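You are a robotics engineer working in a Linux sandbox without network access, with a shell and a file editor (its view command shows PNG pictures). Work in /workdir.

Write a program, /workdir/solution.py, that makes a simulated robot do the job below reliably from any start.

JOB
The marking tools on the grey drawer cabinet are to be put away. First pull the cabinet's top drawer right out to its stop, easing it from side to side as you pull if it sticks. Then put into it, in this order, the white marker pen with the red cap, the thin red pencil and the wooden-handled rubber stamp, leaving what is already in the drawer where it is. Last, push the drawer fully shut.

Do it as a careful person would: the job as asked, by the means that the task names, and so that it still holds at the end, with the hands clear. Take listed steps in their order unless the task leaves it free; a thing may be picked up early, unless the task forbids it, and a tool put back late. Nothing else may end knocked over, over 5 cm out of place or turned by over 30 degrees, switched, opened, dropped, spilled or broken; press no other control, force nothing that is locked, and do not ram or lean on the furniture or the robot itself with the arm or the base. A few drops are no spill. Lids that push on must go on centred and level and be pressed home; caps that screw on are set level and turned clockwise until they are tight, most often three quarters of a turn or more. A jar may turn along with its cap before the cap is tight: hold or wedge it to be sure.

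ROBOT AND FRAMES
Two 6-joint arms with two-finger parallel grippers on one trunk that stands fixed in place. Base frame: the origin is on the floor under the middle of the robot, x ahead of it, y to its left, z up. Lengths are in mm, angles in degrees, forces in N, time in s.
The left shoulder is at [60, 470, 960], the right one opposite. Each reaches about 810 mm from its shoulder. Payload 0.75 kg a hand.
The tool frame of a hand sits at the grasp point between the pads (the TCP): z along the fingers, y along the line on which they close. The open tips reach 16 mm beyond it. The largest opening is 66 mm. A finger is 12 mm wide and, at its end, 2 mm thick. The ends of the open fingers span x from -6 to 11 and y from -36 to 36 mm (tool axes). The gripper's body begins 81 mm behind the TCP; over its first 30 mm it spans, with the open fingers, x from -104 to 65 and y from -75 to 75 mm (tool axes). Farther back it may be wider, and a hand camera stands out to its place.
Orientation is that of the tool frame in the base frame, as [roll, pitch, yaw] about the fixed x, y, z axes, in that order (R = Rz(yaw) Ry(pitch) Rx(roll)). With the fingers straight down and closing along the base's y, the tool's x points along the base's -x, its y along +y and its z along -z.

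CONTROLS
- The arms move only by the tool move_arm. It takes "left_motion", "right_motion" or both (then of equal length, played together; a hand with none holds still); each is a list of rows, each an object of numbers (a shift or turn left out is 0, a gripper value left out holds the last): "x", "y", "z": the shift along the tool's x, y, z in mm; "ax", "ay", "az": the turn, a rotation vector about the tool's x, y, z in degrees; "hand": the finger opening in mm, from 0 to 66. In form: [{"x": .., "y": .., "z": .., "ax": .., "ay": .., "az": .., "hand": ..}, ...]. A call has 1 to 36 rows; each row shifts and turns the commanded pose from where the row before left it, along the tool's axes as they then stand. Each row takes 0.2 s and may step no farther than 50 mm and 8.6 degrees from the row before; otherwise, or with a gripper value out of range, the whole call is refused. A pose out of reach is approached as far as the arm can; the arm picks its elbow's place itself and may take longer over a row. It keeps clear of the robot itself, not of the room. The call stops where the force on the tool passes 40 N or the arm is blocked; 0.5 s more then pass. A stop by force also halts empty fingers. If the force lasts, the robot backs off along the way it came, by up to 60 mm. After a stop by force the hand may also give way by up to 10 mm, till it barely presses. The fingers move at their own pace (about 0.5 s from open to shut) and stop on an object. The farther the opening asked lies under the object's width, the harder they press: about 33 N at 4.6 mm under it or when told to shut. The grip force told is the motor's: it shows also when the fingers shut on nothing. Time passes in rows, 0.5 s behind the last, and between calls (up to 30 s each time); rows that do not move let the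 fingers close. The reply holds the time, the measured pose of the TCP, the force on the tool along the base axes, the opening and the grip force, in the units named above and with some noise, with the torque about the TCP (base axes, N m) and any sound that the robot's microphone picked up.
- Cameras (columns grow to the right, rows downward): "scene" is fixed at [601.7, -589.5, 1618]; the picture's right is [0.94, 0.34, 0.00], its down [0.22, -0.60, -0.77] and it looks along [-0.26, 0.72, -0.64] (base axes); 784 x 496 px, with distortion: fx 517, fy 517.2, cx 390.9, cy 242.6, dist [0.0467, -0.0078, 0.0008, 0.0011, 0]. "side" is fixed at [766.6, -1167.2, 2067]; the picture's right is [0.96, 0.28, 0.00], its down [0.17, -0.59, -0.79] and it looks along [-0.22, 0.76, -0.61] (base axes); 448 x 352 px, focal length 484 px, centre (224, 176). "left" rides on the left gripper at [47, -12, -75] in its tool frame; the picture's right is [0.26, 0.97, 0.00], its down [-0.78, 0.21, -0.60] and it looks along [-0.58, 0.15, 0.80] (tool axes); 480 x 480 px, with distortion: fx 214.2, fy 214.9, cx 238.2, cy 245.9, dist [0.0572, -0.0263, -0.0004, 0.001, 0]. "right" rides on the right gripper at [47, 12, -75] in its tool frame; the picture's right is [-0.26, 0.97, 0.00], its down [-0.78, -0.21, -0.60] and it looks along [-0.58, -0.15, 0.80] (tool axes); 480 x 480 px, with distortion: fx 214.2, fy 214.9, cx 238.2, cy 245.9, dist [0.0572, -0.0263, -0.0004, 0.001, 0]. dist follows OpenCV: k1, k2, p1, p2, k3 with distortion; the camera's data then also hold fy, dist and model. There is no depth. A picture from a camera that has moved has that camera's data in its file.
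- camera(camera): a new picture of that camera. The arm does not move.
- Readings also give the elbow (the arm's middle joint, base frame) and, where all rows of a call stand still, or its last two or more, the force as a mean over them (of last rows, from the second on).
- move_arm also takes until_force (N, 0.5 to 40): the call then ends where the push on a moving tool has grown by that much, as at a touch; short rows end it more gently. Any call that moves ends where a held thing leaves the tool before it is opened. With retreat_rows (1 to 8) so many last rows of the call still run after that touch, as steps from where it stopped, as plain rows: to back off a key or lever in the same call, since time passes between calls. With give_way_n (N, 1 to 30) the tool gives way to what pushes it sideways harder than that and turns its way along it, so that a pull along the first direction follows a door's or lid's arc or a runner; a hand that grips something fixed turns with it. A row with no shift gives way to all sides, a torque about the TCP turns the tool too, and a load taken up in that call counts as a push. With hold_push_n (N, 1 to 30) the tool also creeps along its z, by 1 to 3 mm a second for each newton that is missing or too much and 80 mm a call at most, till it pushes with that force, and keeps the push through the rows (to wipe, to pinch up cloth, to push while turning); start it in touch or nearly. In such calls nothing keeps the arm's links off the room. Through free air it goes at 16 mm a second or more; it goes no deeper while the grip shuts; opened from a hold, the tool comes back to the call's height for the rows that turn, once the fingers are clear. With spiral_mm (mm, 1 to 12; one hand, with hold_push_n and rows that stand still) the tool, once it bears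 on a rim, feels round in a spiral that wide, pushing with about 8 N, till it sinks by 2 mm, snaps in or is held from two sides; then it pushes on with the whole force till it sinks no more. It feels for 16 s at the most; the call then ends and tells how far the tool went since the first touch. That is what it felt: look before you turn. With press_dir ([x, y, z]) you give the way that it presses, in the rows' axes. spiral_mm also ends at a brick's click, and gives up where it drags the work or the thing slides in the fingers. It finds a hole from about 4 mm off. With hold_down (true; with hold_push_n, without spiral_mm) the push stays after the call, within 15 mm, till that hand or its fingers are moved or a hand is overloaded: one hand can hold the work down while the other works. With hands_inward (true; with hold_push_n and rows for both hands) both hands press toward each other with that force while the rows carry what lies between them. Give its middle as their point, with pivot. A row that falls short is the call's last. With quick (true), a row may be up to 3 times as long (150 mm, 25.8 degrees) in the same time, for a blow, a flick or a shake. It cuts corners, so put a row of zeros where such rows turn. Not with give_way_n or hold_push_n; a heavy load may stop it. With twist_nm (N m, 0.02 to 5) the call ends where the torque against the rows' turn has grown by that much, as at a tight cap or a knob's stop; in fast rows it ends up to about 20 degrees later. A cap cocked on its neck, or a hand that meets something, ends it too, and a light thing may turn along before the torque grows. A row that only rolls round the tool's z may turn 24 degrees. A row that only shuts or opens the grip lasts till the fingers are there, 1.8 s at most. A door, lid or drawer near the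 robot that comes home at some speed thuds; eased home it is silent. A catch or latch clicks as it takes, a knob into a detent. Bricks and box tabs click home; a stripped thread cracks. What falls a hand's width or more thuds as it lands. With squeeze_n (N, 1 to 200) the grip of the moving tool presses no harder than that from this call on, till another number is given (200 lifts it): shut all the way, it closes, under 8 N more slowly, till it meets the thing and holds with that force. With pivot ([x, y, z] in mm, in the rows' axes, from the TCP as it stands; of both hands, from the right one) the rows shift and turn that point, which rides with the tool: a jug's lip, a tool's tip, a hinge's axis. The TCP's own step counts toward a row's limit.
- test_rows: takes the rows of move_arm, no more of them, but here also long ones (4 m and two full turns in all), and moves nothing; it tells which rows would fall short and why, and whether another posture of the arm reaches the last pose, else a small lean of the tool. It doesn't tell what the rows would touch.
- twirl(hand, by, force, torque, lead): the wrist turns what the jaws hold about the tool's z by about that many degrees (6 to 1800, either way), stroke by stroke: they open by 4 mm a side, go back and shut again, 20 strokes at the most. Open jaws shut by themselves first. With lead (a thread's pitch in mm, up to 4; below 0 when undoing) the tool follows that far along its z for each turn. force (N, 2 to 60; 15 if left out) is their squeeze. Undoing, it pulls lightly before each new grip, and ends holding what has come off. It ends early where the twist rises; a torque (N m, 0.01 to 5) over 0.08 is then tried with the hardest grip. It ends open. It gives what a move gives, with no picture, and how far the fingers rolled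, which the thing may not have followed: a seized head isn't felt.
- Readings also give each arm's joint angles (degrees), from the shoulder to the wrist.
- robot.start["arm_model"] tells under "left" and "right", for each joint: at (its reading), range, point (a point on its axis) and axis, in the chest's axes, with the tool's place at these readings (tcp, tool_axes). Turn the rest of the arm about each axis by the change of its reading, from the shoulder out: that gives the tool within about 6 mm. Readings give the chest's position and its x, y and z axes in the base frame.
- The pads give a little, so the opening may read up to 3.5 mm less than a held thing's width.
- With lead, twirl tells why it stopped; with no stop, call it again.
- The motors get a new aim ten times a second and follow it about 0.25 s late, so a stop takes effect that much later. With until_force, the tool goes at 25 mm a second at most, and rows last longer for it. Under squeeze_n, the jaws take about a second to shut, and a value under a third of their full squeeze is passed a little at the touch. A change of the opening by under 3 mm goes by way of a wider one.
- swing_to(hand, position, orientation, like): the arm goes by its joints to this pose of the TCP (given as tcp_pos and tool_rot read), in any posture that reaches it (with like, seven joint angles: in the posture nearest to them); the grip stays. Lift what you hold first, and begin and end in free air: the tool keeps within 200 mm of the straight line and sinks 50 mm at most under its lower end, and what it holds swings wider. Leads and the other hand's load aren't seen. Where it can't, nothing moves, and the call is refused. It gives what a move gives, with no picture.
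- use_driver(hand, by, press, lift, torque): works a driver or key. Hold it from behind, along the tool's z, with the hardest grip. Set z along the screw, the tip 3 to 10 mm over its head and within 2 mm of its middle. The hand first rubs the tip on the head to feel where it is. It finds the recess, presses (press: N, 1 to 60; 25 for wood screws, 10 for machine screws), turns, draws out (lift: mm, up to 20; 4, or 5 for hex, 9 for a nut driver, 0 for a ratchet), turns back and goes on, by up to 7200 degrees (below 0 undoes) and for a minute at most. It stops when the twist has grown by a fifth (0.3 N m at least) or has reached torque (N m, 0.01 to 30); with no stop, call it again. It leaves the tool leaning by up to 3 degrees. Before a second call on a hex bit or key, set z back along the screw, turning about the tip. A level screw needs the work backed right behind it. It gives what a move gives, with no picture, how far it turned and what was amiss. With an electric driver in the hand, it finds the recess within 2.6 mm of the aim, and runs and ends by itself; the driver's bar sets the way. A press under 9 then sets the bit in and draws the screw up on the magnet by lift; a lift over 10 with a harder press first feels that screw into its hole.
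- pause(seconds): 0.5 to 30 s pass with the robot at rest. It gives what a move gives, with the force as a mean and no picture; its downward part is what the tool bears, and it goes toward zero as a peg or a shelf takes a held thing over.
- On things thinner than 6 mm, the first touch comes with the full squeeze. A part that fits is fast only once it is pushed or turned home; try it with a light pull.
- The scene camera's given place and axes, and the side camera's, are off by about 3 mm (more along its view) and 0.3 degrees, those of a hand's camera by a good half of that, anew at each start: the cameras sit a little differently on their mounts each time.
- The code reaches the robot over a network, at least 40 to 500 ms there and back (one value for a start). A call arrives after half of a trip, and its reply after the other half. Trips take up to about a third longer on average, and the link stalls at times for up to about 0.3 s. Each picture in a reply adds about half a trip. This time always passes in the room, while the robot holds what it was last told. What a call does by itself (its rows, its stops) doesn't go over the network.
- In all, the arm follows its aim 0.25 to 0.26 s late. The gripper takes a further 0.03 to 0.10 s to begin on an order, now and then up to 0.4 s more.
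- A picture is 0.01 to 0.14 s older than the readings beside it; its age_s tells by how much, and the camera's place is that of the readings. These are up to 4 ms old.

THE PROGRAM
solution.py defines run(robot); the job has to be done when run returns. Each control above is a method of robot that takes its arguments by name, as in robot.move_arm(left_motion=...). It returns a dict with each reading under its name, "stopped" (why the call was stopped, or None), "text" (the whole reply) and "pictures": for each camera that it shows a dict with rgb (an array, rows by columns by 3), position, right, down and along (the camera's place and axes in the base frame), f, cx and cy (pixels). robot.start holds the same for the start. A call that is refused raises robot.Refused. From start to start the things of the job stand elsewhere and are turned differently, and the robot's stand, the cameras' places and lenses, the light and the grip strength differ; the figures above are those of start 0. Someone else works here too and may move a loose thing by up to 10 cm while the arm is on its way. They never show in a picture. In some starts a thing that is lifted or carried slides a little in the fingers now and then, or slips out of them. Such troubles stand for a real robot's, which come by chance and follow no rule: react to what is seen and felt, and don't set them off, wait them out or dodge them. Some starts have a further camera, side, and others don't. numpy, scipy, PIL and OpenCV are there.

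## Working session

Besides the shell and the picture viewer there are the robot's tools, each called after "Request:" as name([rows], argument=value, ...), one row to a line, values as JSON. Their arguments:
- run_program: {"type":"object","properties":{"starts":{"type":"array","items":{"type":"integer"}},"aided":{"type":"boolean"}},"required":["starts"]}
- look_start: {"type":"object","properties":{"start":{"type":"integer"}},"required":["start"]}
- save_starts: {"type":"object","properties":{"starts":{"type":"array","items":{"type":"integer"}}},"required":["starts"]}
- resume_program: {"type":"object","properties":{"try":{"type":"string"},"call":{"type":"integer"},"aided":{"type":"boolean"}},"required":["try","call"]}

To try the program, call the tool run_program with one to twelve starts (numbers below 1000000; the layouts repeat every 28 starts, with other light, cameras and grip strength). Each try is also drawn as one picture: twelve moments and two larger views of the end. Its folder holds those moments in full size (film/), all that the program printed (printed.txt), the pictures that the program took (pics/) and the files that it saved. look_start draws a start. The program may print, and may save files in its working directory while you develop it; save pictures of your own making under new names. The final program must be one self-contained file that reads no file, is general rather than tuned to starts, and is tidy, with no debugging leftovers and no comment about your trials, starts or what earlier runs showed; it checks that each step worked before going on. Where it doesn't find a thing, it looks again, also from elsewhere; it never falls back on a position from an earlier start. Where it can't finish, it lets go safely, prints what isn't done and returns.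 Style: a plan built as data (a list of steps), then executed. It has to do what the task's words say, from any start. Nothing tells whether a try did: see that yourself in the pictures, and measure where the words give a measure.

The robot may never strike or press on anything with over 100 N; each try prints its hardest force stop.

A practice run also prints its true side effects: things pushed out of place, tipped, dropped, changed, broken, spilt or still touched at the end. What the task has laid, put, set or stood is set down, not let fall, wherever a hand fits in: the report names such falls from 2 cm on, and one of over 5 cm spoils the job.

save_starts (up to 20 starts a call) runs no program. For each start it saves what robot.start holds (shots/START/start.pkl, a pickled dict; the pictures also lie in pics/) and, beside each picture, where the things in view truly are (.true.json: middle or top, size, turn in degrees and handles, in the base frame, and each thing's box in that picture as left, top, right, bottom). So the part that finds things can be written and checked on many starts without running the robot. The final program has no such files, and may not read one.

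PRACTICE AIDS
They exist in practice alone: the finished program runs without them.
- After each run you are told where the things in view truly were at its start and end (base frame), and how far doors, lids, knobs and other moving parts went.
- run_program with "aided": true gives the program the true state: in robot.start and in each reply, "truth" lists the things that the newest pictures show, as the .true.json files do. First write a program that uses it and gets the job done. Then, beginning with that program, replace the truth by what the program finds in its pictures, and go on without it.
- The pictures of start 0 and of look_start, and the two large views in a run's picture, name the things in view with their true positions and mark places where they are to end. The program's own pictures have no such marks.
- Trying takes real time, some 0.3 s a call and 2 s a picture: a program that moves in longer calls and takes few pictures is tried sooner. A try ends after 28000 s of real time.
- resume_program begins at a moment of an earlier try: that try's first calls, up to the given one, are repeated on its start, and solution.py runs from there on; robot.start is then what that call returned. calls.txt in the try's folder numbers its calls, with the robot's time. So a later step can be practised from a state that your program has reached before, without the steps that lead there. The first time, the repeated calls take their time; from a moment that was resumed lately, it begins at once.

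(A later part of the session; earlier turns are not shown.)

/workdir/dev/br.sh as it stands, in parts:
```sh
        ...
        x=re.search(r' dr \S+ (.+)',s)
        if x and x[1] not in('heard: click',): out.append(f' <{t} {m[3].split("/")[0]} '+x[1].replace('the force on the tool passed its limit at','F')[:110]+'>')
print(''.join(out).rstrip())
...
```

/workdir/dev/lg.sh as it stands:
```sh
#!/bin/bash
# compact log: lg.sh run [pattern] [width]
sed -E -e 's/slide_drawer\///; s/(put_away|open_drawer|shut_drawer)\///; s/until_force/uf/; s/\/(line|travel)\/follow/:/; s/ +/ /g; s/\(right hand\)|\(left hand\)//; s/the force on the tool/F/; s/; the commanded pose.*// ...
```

Request:
run_program(starts=[9,7,8,10,12,13,14,15], aided=true)

```text
start 9: the program ran to its end; ended at 365 s after 164 calls; force stops 0; side effects: none; picture: runs/015_start9/film.png
truly, at the start (base frame, mm): top decal cabinet drawer middle [600.0, 317.0, 855.0], slid to 0.0 (shut 0.0, open 365.0); marker pen middle [551.0, 283.0, 959.0], turned 90.0 degrees; pencil middle [444.0, 331.0, 954.0], turned 38.0 degrees; rubber stamp middle [443.0, 232.0, 988.0], turned -34.0 degrees
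truly, at the end (base frame, mm): top decal cabinet drawer middle [600.0, 317.0, 855.0], slid to -0.0 (shut 0.0, open 365.0); marker pen middle [619.0, 469.0, 837.0], turned -164.0 degrees; pencil middle [503.0, 450.0, 832.0], turned 132.0 degrees; rubber stamp middle [462.0, 397.0, 867.0], turned -91.0 degrees; measuring jug middle [410.0, -760.0, 952.0], turned -130.0 degrees; wad of backing paper middle [121.0, -722.0, 898.0], turned -90.0 degrees; large rubber squeegee middle [524.0, 328.0, 831.0], turned -70.0 degrees
truly, parts that move: top decal cabinet drawer slides from 0 (shut) to 365 (open) mm: 0 at the start, 0 to 365 on the way, -0 at the end; second decal cabinet drawer slides from 0 (shut) to 365 (open) mm: 0 at the start, 0 to 0 on the way, 0 at the end; third decal cabinet drawer slides from 0 (shut) to 365 (open) mm: 0 at the start, 0 to 0 on the way, 0 at the end; fourth decal cabinet drawer slides from 0 (shut) to 365 (open) mm: 0 at the start, 0 to 0 on the way, 0 at the end
done: find the cabinet and the tools
done: pull the top drawer out to its stop
done: share out the room in the drawer
done: put the marker pen into the drawer
done: put the pencil into the drawer
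done: put the rubber stamp into the drawer
done: push the drawer shut

start 7: the program ran to its end; ended at 283 s after 132 calls; force stops 2, the hardest at 40 N; side effects: none; picture: runs/015_start7/film.png
truly, at the start (base frame, mm): top decal cabinet drawer middle [500.0, 317.0, 855.0], slid to 0.0 (shut 0.0, open 365.0); marker pen middle [611.0, 264.0, 959.0], turned -53.0 degrees; pencil middle [349.0, 416.0, 954.0], turned 47.0 degrees; rubber stamp middle [458.0, 210.0, 988.0], turned 50.0 degrees; measuring jug middle [310.0, -760.0, 952.0], turned -130.0 degrees; kettle lid middle [525.0, -777.0, 1095.0], turned to -0.0 degrees (shut 0.0, open 82.0); kettle switch middle [416.0, -792.0, 918.0], turned to 0.0 degrees (shut 0.0, open 14.0); kettle middle [515.0, -803.0, 994.0], turned -110.0 degrees
truly, at the end (base frame, mm): top decal cabinet drawer middle [500.0, 317.0, 855.0], slid to -0.0 (shut 0.0, open 365.0); marker pen middle [498.0, 421.0, 837.0], turned -45.0 degrees; pencil middle [499.0, 330.0, 832.0], turned 121.0 degrees; rubber stamp middle [386.0, 400.0, 867.0], turned -16.0 degrees; measuring jug middle [310.0, -760.0, 952.0], turned -130.0 degrees; kettle lid middle [525.0, -777.0, 1095.0], turned to -0.0 degrees (shut 0.0, open 82.0); large rubber squeegee middle [424.0, 328.0, 831.0], turned -70.0 degrees; kettle switch middle [416.0, -792.0, 918.0], turned to 0.0 degrees (shut 0.0, open 14.0); tape dispenser middle [657.0, 500.0, 986.0], turned -90.0 degrees; kettle middle [515.0, -803.0, 994.0], turned -110.0 degrees
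truly, parts that move: top decal cabinet drawer slides from 0 (shut) to 365 (open) mm: 0 at the start, 0 to 365 on the way, -0 at the end; kettle lid turns from 0 (shut) to 82 (open) degrees: -0 at the start, -0 to -0 on the way, -0 at the end; kettle switch turns from 0 (shut) to 14 (open) degrees: 0 at the start, 0 to 0 on the way, 0 at the end; second decal cabinet drawer slides from 0 (shut) to 365 (open) mm: 0 at the start, 0 to 0 on the way, 0 at the end; third decal cabinet drawer slides from 0 (shut) to 365 (open) mm: 0 at the start, 0 to 0 on the way, 0 at the end; fourth decal cabinet drawer slides from 0 (shut) to 365 (open) mm: 0 at the start, 0 to 0 on the way, 0 at the end
done: find the cabinet and the tools
done: pull the top drawer out to its stop
done: share out the room in the drawer
done: put the marker pen into the drawer
done: put the pencil into the drawer
done: put the rubber stamp into the drawer
done: push the drawer shut

start 8: the program ran to its end; ended at 277 s after 133 calls; force stops 2, the hardest at 40 N; side effects: none; picture: runs/015_start8/film.png
truly, at the start (base frame, mm): top decal cabinet drawer middle [500.0, 317.0, 855.0], slid to 0.0 (shut 0.0, open 365.0); marker pen middle [536.0, 313.0, 959.0], turned -154.0 degrees; pencil middle [523.0, 473.0, 954.0], turned 32.0 degrees; rubber stamp middle [330.0, 238.0, 988.0], turned -88.0 degrees; measuring jug middle [310.0, -760.0, 952.0], turned -130.0 degrees; kettle lid middle [525.0, -777.0, 1095.0], turned to -0.0 degrees (shut 0.0, open 82.0); tape dispenser middle [663.0, 500.0, 986.0], turned -90.0 degrees; kettle switch middle [416.0, -792.0, 918.0], turned to 0.0 degrees (shut 0.0, open 14.0); kettle middle [515.0, -803.0, 994.0], turned -110.0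 degrees
truly, at the end (base frame, mm): top decal cabinet drawer middle [500.0, 317.0, 855.0], slid to -0.0 (shut 0.0, open 365.0); marker pen middle [502.0, 437.0, 837.0], turned 119.0 degrees; pencil middle [415.0, 441.0, 832.0], turned 134.0 degrees; rubber stamp middle [391.0, 402.0, 867.0], turned 133.0 degrees; measuring jug middle [310.0, -760.0, 952.0], turned -130.0 degrees; large rubber squeegee middle [424.0, 328.0, 831.0], turned -70.0 degrees; tape dispenser middle [663.0, 500.0, 986.0], turned -90.0 degrees; kettle switch middle [416.0, -792.0, 918.0], turned to 0.0 degrees (shut 0.0, open 14.0)
truly, parts that move: top decal cabinet drawer slides from 0 (shut) to 365 (open) mm: 0 at the start, 0 to 365 on the way, -0 at the end; kettle lid turns from 0 (shut) to 82 (open) degrees: -0 at the start, -0 to -0 on the way, -0 at the end; kettle switch turns from 0 (shut) to 14 (open) degrees: 0 at the start, 0 to 0 on the way, 0 at the end; second decal cabinet drawer slides from 0 (shut) to 365 (open) mm: 0 at the start, 0 to 0 on the way, 0 at the end; third decal cabinet drawer slides from 0 (shut) to 365 (open) mm: 0 at the start, 0 to 0 on the way, 0 at the end; fourth decal cabinet drawer slides from 0 (shut) to 365 (open) mm: 0 at the start, 0 to 0 on the way, 0 at the end
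done: find the cabinet and the tools
done: pull the top drawer out to its stop
done: share out the room in the drawer
done: put the marker pen into the drawer
done: put the pencil into the drawer
done: put the rubber stamp into the drawer
done: push the drawer shut

start 10: the program ran to its end; ended at 294 s after 138 calls; force stops 1, the hardest at 40 N; side effects: none; picture: runs/015_start10/film.png
truly, at the start (base frame, mm): top decal cabinet drawer middle [500.0, 317.0, 855.0], slid to 0.0 (shut 0.0, open 365.0); marker pen middle [594.0, 267.0, 959.0], turned 30.0 degrees; pencil middle [429.0, 528.0, 954.0], turned 168.0 degrees; rubber stamp middle [435.0, 238.0, 988.0], turned -28.0 degrees; measuring jug middle [310.0, -760.0, 952.0], turned -130.0 degrees; kettle lid middle [525.0, -777.0, 1095.0], turned to -0.0 degrees (shut 0.0, open 82.0); kettle switch middle [416.0, -792.0, 918.0], turned to 0.0 degrees (shut 0.0, open 14.0); second decal cabinet drawer middle [500.0, 317.0, 742.0], slid to 0.0 (shut 0.0, open 365.0); kettle middle [515.0, -803.0, 994.0], turned -110.0 degrees
truly, at the end (base frame, mm): top decal cabinet drawer middle [500.0, 317.0, 855.0], slid to -0.0 (shut 0.0, open 365.0); marker pen middle [500.0, 430.0, 837.0], turned -58.0 degrees; pencil middle [422.0, 441.0, 832.0], turned 135.0 degrees; rubber stamp middle [388.0, 395.0, 867.0], turned -90.0 degrees; measuring jug middle [310.0, -760.0, 952.0], turned -130.0 degrees; large rubber squeegee middle [424.0, 328.0, 831.0], turned -70.0 degrees; kettle switch middle [416.0, -792.0, 918.0], turned to 0.0 degrees (shut 0.0, open 14.0)
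truly, parts that move: top decal cabinet drawer slides from 0 (shut) to 365 (open) mm: 0 at the start, 0 to 365 on the way, -0 at the end; kettle lid turns from 0 (shut) to 82 (open) degrees: -0 at the start, -0 to -0 on the way, -0 at the end; kettle switch turns from 0 (shut) to 14 (open) degrees: 0 at the start, 0 to 0 on the way, 0 at the end; second decal cabinet drawer slides from 0 (shut) to 365 (open) mm: 0 at the start, 0 to 0 on the way, 0 at the end; third decal cabinet drawer slides from 0 (shut) to 365 (open) mm: 0 at the start, 0 to 0 on the way, 0 at the end; fourth decal cabinet drawer slides from 0 (shut) to 365 (open) mm: 0 at the start, 0 to 0 on the way, 0 at the end
done: find the cabinet and the tools
drawer: the right hand can't get to its place
done: pull the top drawer out to its stop
done: share out the room in the drawer
done: put the marker pen into the drawer
done: put the pencil into the drawer
done: put the rubber stamp into the drawer
done: push the drawer shut

start 12: the program ran to its end; ended at 305 s after 135 calls; force stops 1, the hardest at 40 N; side effects: none; picture: runs/015_start12/film.png
truly, at the start (base frame, mm): top decal cabinet drawer middle [450.0, 317.0, 855.0], slid to 0.0 (shut 0.0, open 365.0); marker pen middle [507.0, 251.0, 959.0], turned -83.0 degrees; pencil middle [307.0, 490.0, 954.0], turned -147.0 degrees; rubber stamp middle [318.0, 314.0, 988.0], turned 160.0 degrees; tape dispenser middle [580.0, 548.0, 986.0], turned -90.0 degrees; measuring jug middle [260.0, -760.0, 952.0], turned -130.0 degrees; kettle lid middle [475.0, -777.0, 1095.0], turned to -0.0 degrees (shut 0.0, open 82.0); kettle switch middle [366.0, -792.0, 918.0], turned to 0.0 degrees (shut 0.0, open 14.0);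 kettle middle [465.0, -803.0, 994.0], turned -110.0 degrees; second decal cabinet drawer middle [450.0, 317.0, 742.0], slid to 0.0 (shut 0.0, open 365.0); kettle base middle [476.0, -773.0, 891.0], turned -110.0 degrees
truly, at the end (base frame, mm): top decal cabinet drawer middle [450.0, 317.0, 855.0], slid to -0.0 (shut 0.0, open 365.0); marker pen middle [432.0, 455.0, 837.0], turned 120.0 degrees; pencil middle [396.0, 413.0, 832.0], turned -44.0 degrees; rubber stamp middle [336.0, 401.0, 867.0], turned 148.0 degrees; measuring jug middle [260.0, -760.0, 952.0], turned -130.0 degrees; tape dispenser middle [580.0, 548.0, 986.0], turned -90.0 degrees; large rubber squeegee middle [374.0, 328.0, 831.0], turned -70.0 degrees; kettle lid middle [475.0, -777.0, 1095.0], turned to -0.0 degrees (shut 0.0, open 82.0); kettle switch middle [366.0, -792.0, 918.0], turned to 0.0 degrees (shut 0.0, open 14.0); magnifying glass middle [530.0, 372.0, 837.0], turned -90.0 degrees; kettle middle [465.0, -803.0, 994.0], turned -110.0 degrees
truly, parts that move: top decal cabinet drawer slides from 0 (shut) to 365 (open) mm: 0 at the start, 0 to 365 on the way, -0 at the end; kettle lid turns from 0 (shut) to 82 (open) degrees: -0 at the start, -0 to -0 on the way, -0 at the end; kettle switch turns from 0 (shut) to 14 (open) degrees: 0 at the start, 0 to 0 on the way, 0 at the end; second decal cabinet drawer slides from 0 (shut) to 365 (open) mm: 0 at the start, 0 to 0 on the way, 0 at the end; third decal cabinet drawer slides from 0 (shut) to 365 (open) mm: 0 at the start, 0 to 0 on the way, 0 at the end; fourth decal cabinet drawer slides from 0 (shut) to 365 (open) mm: 0 at the start, 0 to 0 on the way, 0 at the end
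done: find the cabinet and the tools
done: pull the top drawer out to its stop
done: share out the room in the drawer
done: put the marker pen into the drawer
done: put the pencil into the drawer
done: put the rubber stamp into the drawer
done: push the drawer shut

start 13: the program ran to its end; ended at 261 s after 135 calls; force stops 1, the hardest at 40 N; side effects: none; picture: runs/015_start13/film.png
truly, at the start (base frame, mm): top decal cabinet drawer middle [450.0, 317.0, 855.0], slid to 0.0 (shut 0.0, open 365.0); marker pen middle [485.0, 277.0, 959.0], turned -116.0 degrees; pencil middle [320.0, 458.0, 954.0], turned -50.0 degrees; rubber stamp middle [264.0, 207.0, 988.0], turned -21.0 degrees; tape dispenser middle [580.0, 468.0, 986.0], turned -90.0 degrees; measuring jug middle [260.0, -760.0, 952.0], turned -130.0 degrees; kettle lid middle [475.0, -777.0, 1095.0], turned to -0.0 degrees (shut 0.0, open 82.0); kettle switch middle [366.0, -792.0, 918.0], turned to 0.0 degrees (shut 0.0, open 14.0); kettle middle [465.0, -803.0, 994.0], turned -110.0 degrees; second decal cabinet drawer middle [450.0, 317.0, 742.0], slid to 0.0 (shut 0.0, open 365.0); kettle base middle [476.0, -773.0, 891.0], turned -110.0 degrees
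truly, at the end (base frame, mm): top decal cabinet drawer middle [450.0, 317.0, 855.0], slid to -0.0 (shut 0.0, open 365.0); marker pen middle [461.0, 349.0, 837.0], turned 104.0 degrees; pencil middle [407.0, 446.0, 832.0], turned 179.0 degrees; rubber stamp middle [335.0, 380.0, 867.0], turned 17.0 degrees; kettle lid middle [475.0, -777.0, 1095.0], turned to -0.0 degrees (shut 0.0, open 82.0); measuring jug middle [260.0, -760.0, 952.0], turned -130.0 degrees; tape dispenser middle [580.0, 468.0, 986.0], turned -90.0 degrees; large rubber squeegee middle [374.0, 328.0, 831.0], turned -70.0 degrees; kettle switch middle [366.0, -792.0, 918.0], turned to 0.0 degrees (shut 0.0, open 14.0); kettle middle [465.0, -803.0, 994.0], turned -110.0 degrees; magnifying glass middle [530.0, 372.0, 837.0], turned -90.0 degrees; kettle base middle [476.0, -773.0, 891.0], turned -110.0 degrees
truly, parts that move: top decal cabinet drawer slides from 0 (shut) to 365 (open) mm: 0 at the start, 0 to 365 on the way, -0 at the end; kettle lid turns from 0 (shut) to 82 (open) degrees: -0 at the start, -0 to -0 on the way, -0 at the end; kettle switch turns from 0 (shut) to 14 (open) degrees: 0 at the start, 0 to 0 on the way, 0 at the end; second decal cabinet drawer slides from 0 (shut) to 365 (open) mm: 0 at the start, 0 to 0 on the way, 0 at the end; third decal cabinet drawer slides from 0 (shut) to 365 (open) mm: 0 at the start, 0 to 0 on the way, 0 at the end; fourth decal cabinet drawer slides from 0 (shut) to 365 (open) mm: 0 at the start, 0 to 0 on the way, 0 at the end
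done: find the cabinet and the tools
done: pull the top drawer out to its stop
done: share out the room in the drawer
done: put the marker pen into the drawer
done: put the pencil into the drawer
done: put the rubber stamp into the drawer
done: push the drawer shut

start 14: the program ran to its end; ended at 269 s after 130 calls; force stops 1, the hardest at 40 N; side effects: none; picture: runs/015_start14/film.png
truly, at the start (base frame, mm): top decal cabinet drawer middle [500.0, 317.0, 855.0], slid to 0.0 (shut 0.0, open 365.0); marker pen middle [559.0, 257.0, 959.0], turned 164.0 degrees; pencil middle [381.0, 340.0, 954.0], turned -136.0 degrees; rubber stamp middle [412.0, 213.0, 988.0], turned 6.0 degrees; tape dispenser middle [688.0, 500.0, 986.0], turned -90.0 degrees; second decal cabinet drawer middle [500.0, 317.0, 742.0], slid to 0.0 (shut 0.0, open 365.0)
truly, at the end (base frame, mm): top decal cabinet drawer middle [500.0, 317.0, 855.0], slid to -0.0 (shut 0.0, open 365.0); marker pen middle [497.0, 447.0, 836.0], turned 151.0 degrees; pencil middle [450.0, 404.0, 832.0], turned -45.0 degrees; rubber stamp middle [379.0, 403.0, 867.0], turned -62.0 degrees; measuring jug middle [310.0, -760.0, 952.0], turned -130.0 degrees; large rubber squeegee middle [424.0, 328.0, 831.0], turned -70.0 degrees; kettle switch middle [416.0, -792.0, 918.0], turned to 0.0 degrees (shut 0.0, open 14.0); kettle middle [515.0, -803.0, 994.0], turned -110.0 degrees; tape dispenser middle [688.0, 500.0, 986.0], turned -90.0 degrees
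truly, parts that move: top decal cabinet drawer slides from 0 (shut) to 365 (open) mm: 0 at the start, 0 to 365 on the way, -0 at the end; second decal cabinet drawer slides from 0 (shut) to 365 (open) mm: 0 at the start, 0 to 0 on the way, 0 at the end; third decal cabinet drawer slides from 0 (shut) to 365 (open) mm: 0 at the start, 0 to 0 on the way, 0 at the end; fourth decal cabinet drawer slides from 0 (shut) to 365 (open) mm: 0 at the start, 0 to 0 on the way, 0 at the end; kettle switch turns from 0 (shut) to 14 (open) degrees: 0 at the start, 0 to 0 on the way, 0 at the end
done: find the cabinet and the tools
done: pull the top drawer out to its stop
done: share out the room in the drawer
done: put the marker pen into the drawer
done: put the pencil into the drawer
done: put the rubber stamp into the drawer
done: push the drawer shut

start 15: the program ran to its end; ended at 315 s after 146 calls; force stops 2, the hardest at 40 N; side effects: none; picture: runs/015_start15/film.png
truly, at the start (base frame, mm): top decal cabinet drawer middle [500.0, 317.0, 855.0], slid to 0.0 (shut 0.0, open 365.0); marker pen middle [515.0, 253.0, 959.0], turned -51.0 degrees; pencil middle [463.0, 523.0, 954.0], turned 144.0 degrees; rubber stamp middle [370.0, 251.0, 988.0], turned -45.0 degrees; measuring jug middle [310.0, -760.0, 952.0], turned -130.0 degrees; kettle lid middle [525.0, -777.0, 1095.0], turned to -0.0 degrees (shut 0.0, open 82.0); kettle switch middle [416.0, -792.0, 918.0], turned to 0.0 degrees (shut 0.0, open 14.0); kettle middle [515.0, -803.0, 994.0], turned -110.0 degrees
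truly, at the end (base frame, mm): top decal cabinet drawer middle [500.0, 317.0, 855.0], slid to -0.0 (shut 0.0, open 365.0); marker pen middle [475.0, 394.0, 837.0], turned -59.0 degrees; pencil middle [397.0, 430.0, 832.0], turned -121.0 degrees; rubber stamp middle [525.0, 428.0, 867.0], turned -91.0 degrees; measuring jug middle [310.0, -760.0, 952.0], turned -130.0 degrees; large rubber squeegee middle [424.0, 328.0, 831.0], turned -70.0 degrees; tape dispenser middle [630.0, 538.0, 986.0], turned -90.0 degrees
truly, parts that move: top decal cabinet drawer slides from 0 (shut) to 365 (open) mm: 0 at the start, 0 to 365 on the way, -0 at the end; kettle lid turns from 0 (shut) to 82 (open) degrees: -0 at the start, -0 to -0 on the way, -0 at the end; kettle switch turns from 0 (shut) to 14 (open) degrees: 0 at the start, 0 to 0 on the way, 0 at the end; second decal cabinet drawer slides from 0 (shut) to 365 (open) mm: 0 at the start, 0 to 0 on the way, 0 at the end; third decal cabinet drawer slides from 0 (shut) to 365 (open) mm: 0 at the start, 0 to 0 on the way, 0 at the end; fourth decal cabinet drawer slides from 0 (shut) to 365 (open) mm: 0 at the start, 0 to 0 on the way, 0 at the end
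done: find the cabinet and the tools
done: pull the top drawer out to its stop
done: share out the room in the drawer
done: put the marker pen into the drawer
pencil: no way to grip the pencil and set it down
pencil: no way to grip the pencil and set it down
done: put the pencil into the drawer
done: put the rubber stamp into the drawer
done: push the drawer shut
```

```bash
cd /workdir; sed -i "s/out.append(re.sub(r'(\\\\d+)\\\\.\\\\d+ ',r'\\\\1 ',s))/out.append(re.sub(r'\\\\[.*?\\\\] ','',s,1).replace('grasp ',''))/; s/x\[1\].replace('the force on the tool passed its limit at','F')\[:110\]/re.sub(r' \\\\(the readings.*','',x[1]).replace('the force on the tool passed its limit at','F')[:90]/" dev/br.sh; dev/br.sh 015_start{9,7,8,10,12,13,14,15} | sed -E 's/([0-9])\.[0-9]{2}/\1/g'; dev/lg.sh 015_start10 'look|settle|go:|>>>' 170 | sed -n 2,16p
```

```text
== 015_start9
 |0s L0
 stroke l 35 w12.2 stroke r 365.0 w9.9 |129.1s L7
stamp [0.5 0.4 -0.8] gap 36.0 slack 22 awk 3 57pencil [-0.4 -0.3 -0.9] gap 24 slack 7 awk 5 45 |129.1s L7
marker [-0. -0.6 -0.8] gap 17 slack 24.7 awk 5 41 T2.1 w19.0 place [26. -74. 837.] T-0.9 |184.6s L12
pencil [-0.4 -0.3 -0.9] gap 16 slack 9 awk 5 29 T3.7 w5.4 place [-84. -104. 832.] T2.6 |236.9s L17
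stamp [0.3 0.4 -0.9] gap 36.0 slack 16 awk 2.5 50 w25.5 place [-124. -154. 890.] T2.2 |276.5s L22
 stroke r 47.1 w10.9 stroke l 0.0 w11.2 |357.6s L28
== 015_start7
 |0s L0
 stroke r 365.0 w10.1 |93.1s L4
stamp [0.3 0. -0.9] gap 36.0 slack 26 awk 1 59pencil [0.2 0.3 -0.9] gap 36.0 slack 35 awk 1 57.6 |93.1s L4
marker [0.2 -0.3 -0.9] gap 33 slack 12 awk 1 53 T1.7 w15.8 place [-4. -124. 837.] T2.4 |135.6s L9
pencil [-0.3 -0.4 -0.9] gap 26 slack 12 awk 2.0 49 T2.2 w5.8 place [-4. -214. 832.] T4.2 |187.8s L14
stamp [0.1 0.1 -1.] gap 36.0 slack 16 awk 0 61 w25.9 place [-114. -154. 890.] T-1.8 |224.9s L19
 stroke r 0.0 w8.6 <269.6 slide_drawer stopped in row 2 (right hand): F 40 N> <271.6 slide_drawer stopped in row 2 (right hand): F 40 N> |276.9s L22
== 015_start8
 |0s L0
 stroke r 365.0 w8.0 |92.1s L4
stamp [-0. -0.2 -1.] gap 36.0 slack 32 awk 0 59pencil [0. 0. -1.] gap 18.0 slack 24 awk 0.0 58 |92.1s L4
marker [0.3 0.2 -0.9] gap 33 slack 39 awk 1 56 T-0.2 w15.6 place [6. -114. 837.] T1.4 |136.9s L9
pencil [-0.1 -0.1 -1.] gap 14 slack 15 awk 3 53 T0.3 w6.0 place [-84. -104. 832.] T4. |178.1s L14
stamp [-0.1 0.1 -1.] gap 36.0 slack 14 awk 0 61 w24.6 place [-114. -144. 890.] T-4.6 |213.2s L19
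 stroke r 0.0 w9.0 <260.7 slide_drawer heard: click stopped in row 2 (right hand): F 40 N> <262.0 slide_drawer stopped in row 2 (right hand): F 40 N> |267.5s L22
== 015_start10
 |0s L0
 stroke r 365.0
44.9 >>> drawer: the right hand can't get to its place stroke r 365.0 w7.8 |107.4s L6
stamp [0.1 0.1 -1.] gap 35 slack 27 awk 0 60pencil [0.2 -0. -1.] gap 18 slack 45 awk 0 56 |107.4s L6
marker [0.3 0.2 -0.9] gap 22 slack 10 awk 1 56.5 T1.5 w15.4 place [-4. -124. 837.] T1.9 |150.2s L11
pencil [0. 0. -1.] gap 18 slack 36 awk 0.0 57 T0.2 w6.2 place [-84. -104. 832.] T-1.3 |201.2s L16
stamp [0.2 0.3 -0.9] gap 36.0 slack 15 awk 1 60 w24.6 place [-114. -154. 890.] T-2.1 |233.7s L21
 stroke r 0.0 w8.1 <279.6 slide_drawer stopped in row 2 (right hand): F 40 N> |284.9s L24
== 015_start12
 |0s L0
 stroke r 365.0 w8.7 |102.2s L4
stamp [0. 0. -1.] gap 36.0 slack 14 awk 0.0 60pencil [0. 0. -1.] gap 36.0 slack 32 awk 0.0 57 |102.2s L4
marker [0. 0. -1.] gap 36.0 slack 14 awk 0.0 59 T0.2 w15.4 place [-24. -94. 837.] T-1.3 |154.0s L9
pencil [-0.1 -0.1 -1.] gap 36.0 slack 12.4 awk 0 51 T2.8 w5.8 place [-54. -144. 832.] T-0.9 |198.2s L14
stamp [0. 0. -1.] gap 36.0 slack 27 awk 0.0 60 w24.4 place [-114. -154. 890.] T-3.1 |237.5s L19
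 stroke r 0.0 w8.4 <288.9 slide_drawer stopped in row 2 (right hand): F 40 N> |295.2s L22
== 015_start13
 |0s L0
 stroke r 365.0 w13.2 |91.8s L4
stamp [0. 0.2 -1.] gap 36.0 slack 19 awk 0 59pencil [-0.1 0.1 -1.] gap 36.0 slack 26 awk 0 57.8 |91.8s L4
marker [0.2 0.5 -0.9] gap 25 slack 19 awk 2.0 56 T1.6 w15.5 place [6. -204. 837.] T8.3 |139.4s L9
pencil [0. 0. -1.] gap 36.0 slack 34 awk 0.0 56 T4.8 w6.2 place [-54. -104. 832.] T3.9 |174.1s L14
stamp [0. 0. -1.] gap 36.0 slack 26 awk 0.0 61 w23.7 place [-114. -174. 890.] T-6.3 |206.2s L19
 stroke r 0.0 w8.3 <250.4 slide_drawer stopped in row 2 (right hand): F 40 N> |255.4s L22
== 015_start14
 |0s L0
 stroke r 365.0 w8.1 |90.6s L4
stamp [0.3 0. -0.9] gap 30.7 slack 39 awk 1 59pencil [0.1 0.1 -1.] gap 22 slack 37 awk 0 58.1 |90.6s L4
marker [0.3 -0.1 -0.9] gap 26 slack 36 awk 1 55 T6.4 w15.5 place [-4. -114. 837.] T5.5 |135.6s L9
pencil [-0.2 -0.2 -0.9] gap 36.0 slack 25 awk 1 54 T4. w5.5 place [-44. -154. 832.] T0.4 |180.0s L14
stamp [0.1 0.2 -1.] gap 35 slack 16 awk 0 62 w24.7 place [-124. -144. 890.] T-2.7 |214.2s L19
 stroke r 0.0 w12.3 <257.1 slide_drawer stopped in row 2 (right hand): F 40 N> |262.6s L22
== 015_start15
 |0s L0
 stroke r 365.0 w7.8 |95.5s L4
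stamp [0. 0.2 -1.] gap 35 slack 19 awk 0 59 |95.5s L4
marker [0.2 -0.3 -0.9] gap 16 slack 44 awk 1 58 T2.8 w15.4 place [-24. -154. 837.] T2.4 |141.0s L9

141.0 >>> pencil: no way to grip the pencil and set it down
146.8 >>> pencil: no way to grip the pencil and set it downpencil [0. 0. -1.] gap 22 slack 26.6 awk 0.0 55.6 T2.4 w6.0 place [-104. -124. 832.] T3.4 |214.9s L18
stamp [0.5 0.4 -0.8] gap 36.0 slack 21 awk 3 57.3 w24.6 place [26. -124. 890.] T-3.4 |248.0s L23
 stroke r 0.0 w9.7 <297.8 slide_drawer heard: click stopped in row 2 (right hand): F 40 N> <299.9 slide_drawer stopped in row 2 (right hand): F 40 N> |305.3s L26
 32.7 l go: n6 [289.6 469.2 1157.1] lag [-5.2 1.7 4.3] F [10.3 0.1 7.2] w 66.0 dr 0.0
 41.2 r go: n35 [417.2 64.7 872.1] lag [-0.9 2.3 2.8] F [0.9 -0.8 4.1] w 36.1 dr 0.0
 look3 r err [0. 0. 0. 0. 0. 0.] chg [17.7 -14.1 -0.8 0.2 1.1 -4.9 0.] sd [1.8 0.9 0.8 0.2 0.1 0.4 4.] 163 0.77 0.0
 43.0 r settle: n4 [441.7 119.1 875.7] lag [-1.2 4.6 10.6] F [-9.6 -15.4 6.4] w 36.1 dr 0.0 miss [-0.7 -0. 5.6]
 44.1 r settle: n2 [441.1 119.6 874.4] lag [-2.4 2.8 32.7] F [8.3 12.4 -6.8] w 36.1 dr 0.0 miss [-0.1 -0.5 6.9]
 44.9 r settle: n1 [439.8 118.7 873.4] lag [-1.2 3.3 40.1] F [13.5 17.6 -10.4] w 36.1 dr 0.0 miss [1.2 0.4 7.9]
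>>> drawer: the right hand can't get to its place
 look4 r err [17.7 -14.1 -0.8 0.2 1.1 -4.9] chg [1.4 0.7 -0.2 0.1 -0.1 0. 0.] sd [1.4 0.8 0.9 0.3 0.1 0.3 4.] 158 0.87 0.0
 57.6 r go: n2 [422.7 70.4 898.5] lag [1.8 3.8 8.7] F [-8.4 -12.8 4.9] w 36.1 dr 0.0
 look5 r err [19. -13.3 -0.9 0.3 1. -4.8] chg [0.2 -1. -0.5 -0.1 0.3 0.2 0.] sd [1.4 0.8 0.7 0.3 0.1 0.3 4.] 161 0.86 0.0
 59.4 r settle: n3 [448.3 116.3 883.] lag [0.2 4.1 9.9] F [-9.9 -15.3 5.3] w 36.1 dr 0.0 miss [0.1 -0.6 -1.7]
 look6 r err [19.1 -14.3 -1.4 0.2 1.3 -4.6] chg [1.1 -0.4 0.2 0.3 0.4 0.1 0.] sd [1.4 0.5 0.4 0.2 0.1 0.3 4.] 147 0.74 0.0
 60.8 r settle: n1 [457.5 133.6 878.2] lag [-0.3 3.9 10.4] F [-9.5 -16.5 6.2] w 36.1 dr 0.0 miss [-0.3 -0.2 -0.3]
 look7 r err [19.5 -14.2 -1.2 0.5 1.6 -4.3] chg [8.3 -8.1 4.5 -0.1 -1.1 -4.2 -2.3] sd [1.8 3.4 0.5 0.2 0.1 0.3 3.] 170 0.87 0.76
 99.5 r go: n32 [286.9 -470.8 1162.9] lag [-5.3 -2.7 9.6] F [3.7 -0.2 -6.9] w 35.9 dr 365.0<stdin>:12: DeprecationWarning: 'count' is passed as positional argument
<stdin>:12: DeprecationWarning: 'count' is passed as positional argument
<stdin>:12: DeprecationWarning: 'count' is passed as positional argument
<stdin>:12: DeprecationWarning: 'count' is passed as positional argument
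<stdin>:12: DeprecationWarning: 'count' is passed as positional argument
<stdin>:12: DeprecationWarning: 'count' is passed as positional argument
<stdin>:12: DeprecationWarning: 'count' is passed as positional argument
<stdin>:12: DeprecationWarning: 'count' is passed as positional argument
```

```bash
cd /workdir; ls; ls src dev; wc -l src/*.py; ls runs | tail -20
```

```text
dev
pics
runs
shots
solution.py
src
start0
dev:
a.png
b.png
bot0.py
br.sh
build.py
c1.png
c2.png
cabs.pkl
clutter.pkl
common.py
e1.py
e2.py
e3.py
edit.py
ev.py
fake.py
fl.py
geo0.py
geo1.py
kin0.py
lg.sh
lib0.py
log.py
m0.png
m12.png
m18.png
m24.png
m6.png
mm.py
o1.txt
o2.txt
o3.txt
rep.sh
s1.pkl
s2.pkl
show.py
src_bak1
src_bak2
summ.py
summ2.py
t1.py
t10.py
t11.py
t12.py
t13.py
t14.py
t15.py
t16.py
t17.py
t18.py
t19.py
t2.py
t20.py
t21.py
t22.py
t23.py
t3.py
t4.py
t5.py
t6.py
t7.py
t8.py
t9.py
v1.py
v2.py
v3.py
v4.py
v5.py
v6.py
vis0.py
x1.py
x2.py

src:
a_geom.py
b_view.py
c_things.py
d_hand.py
e_room.py
f_drawer.py
g_tools.py
  303 src/a_geom.py
  317 src/b_view.py
  275 src/c_things.py
  185 src/d_hand.py
  209 src/e_room.py
  154 src/f_drawer.py
  275 src/g_tools.py
 1718 total
011_start11
012_start1
013_start17
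013_start2
013_start25
013_start9
014_start3
014_start37
014_start4
014_start5
014_start6
014_start9
015_start10
015_start12
015_start13
015_start14
015_start15
015_start7
015_start8
015_start9
```

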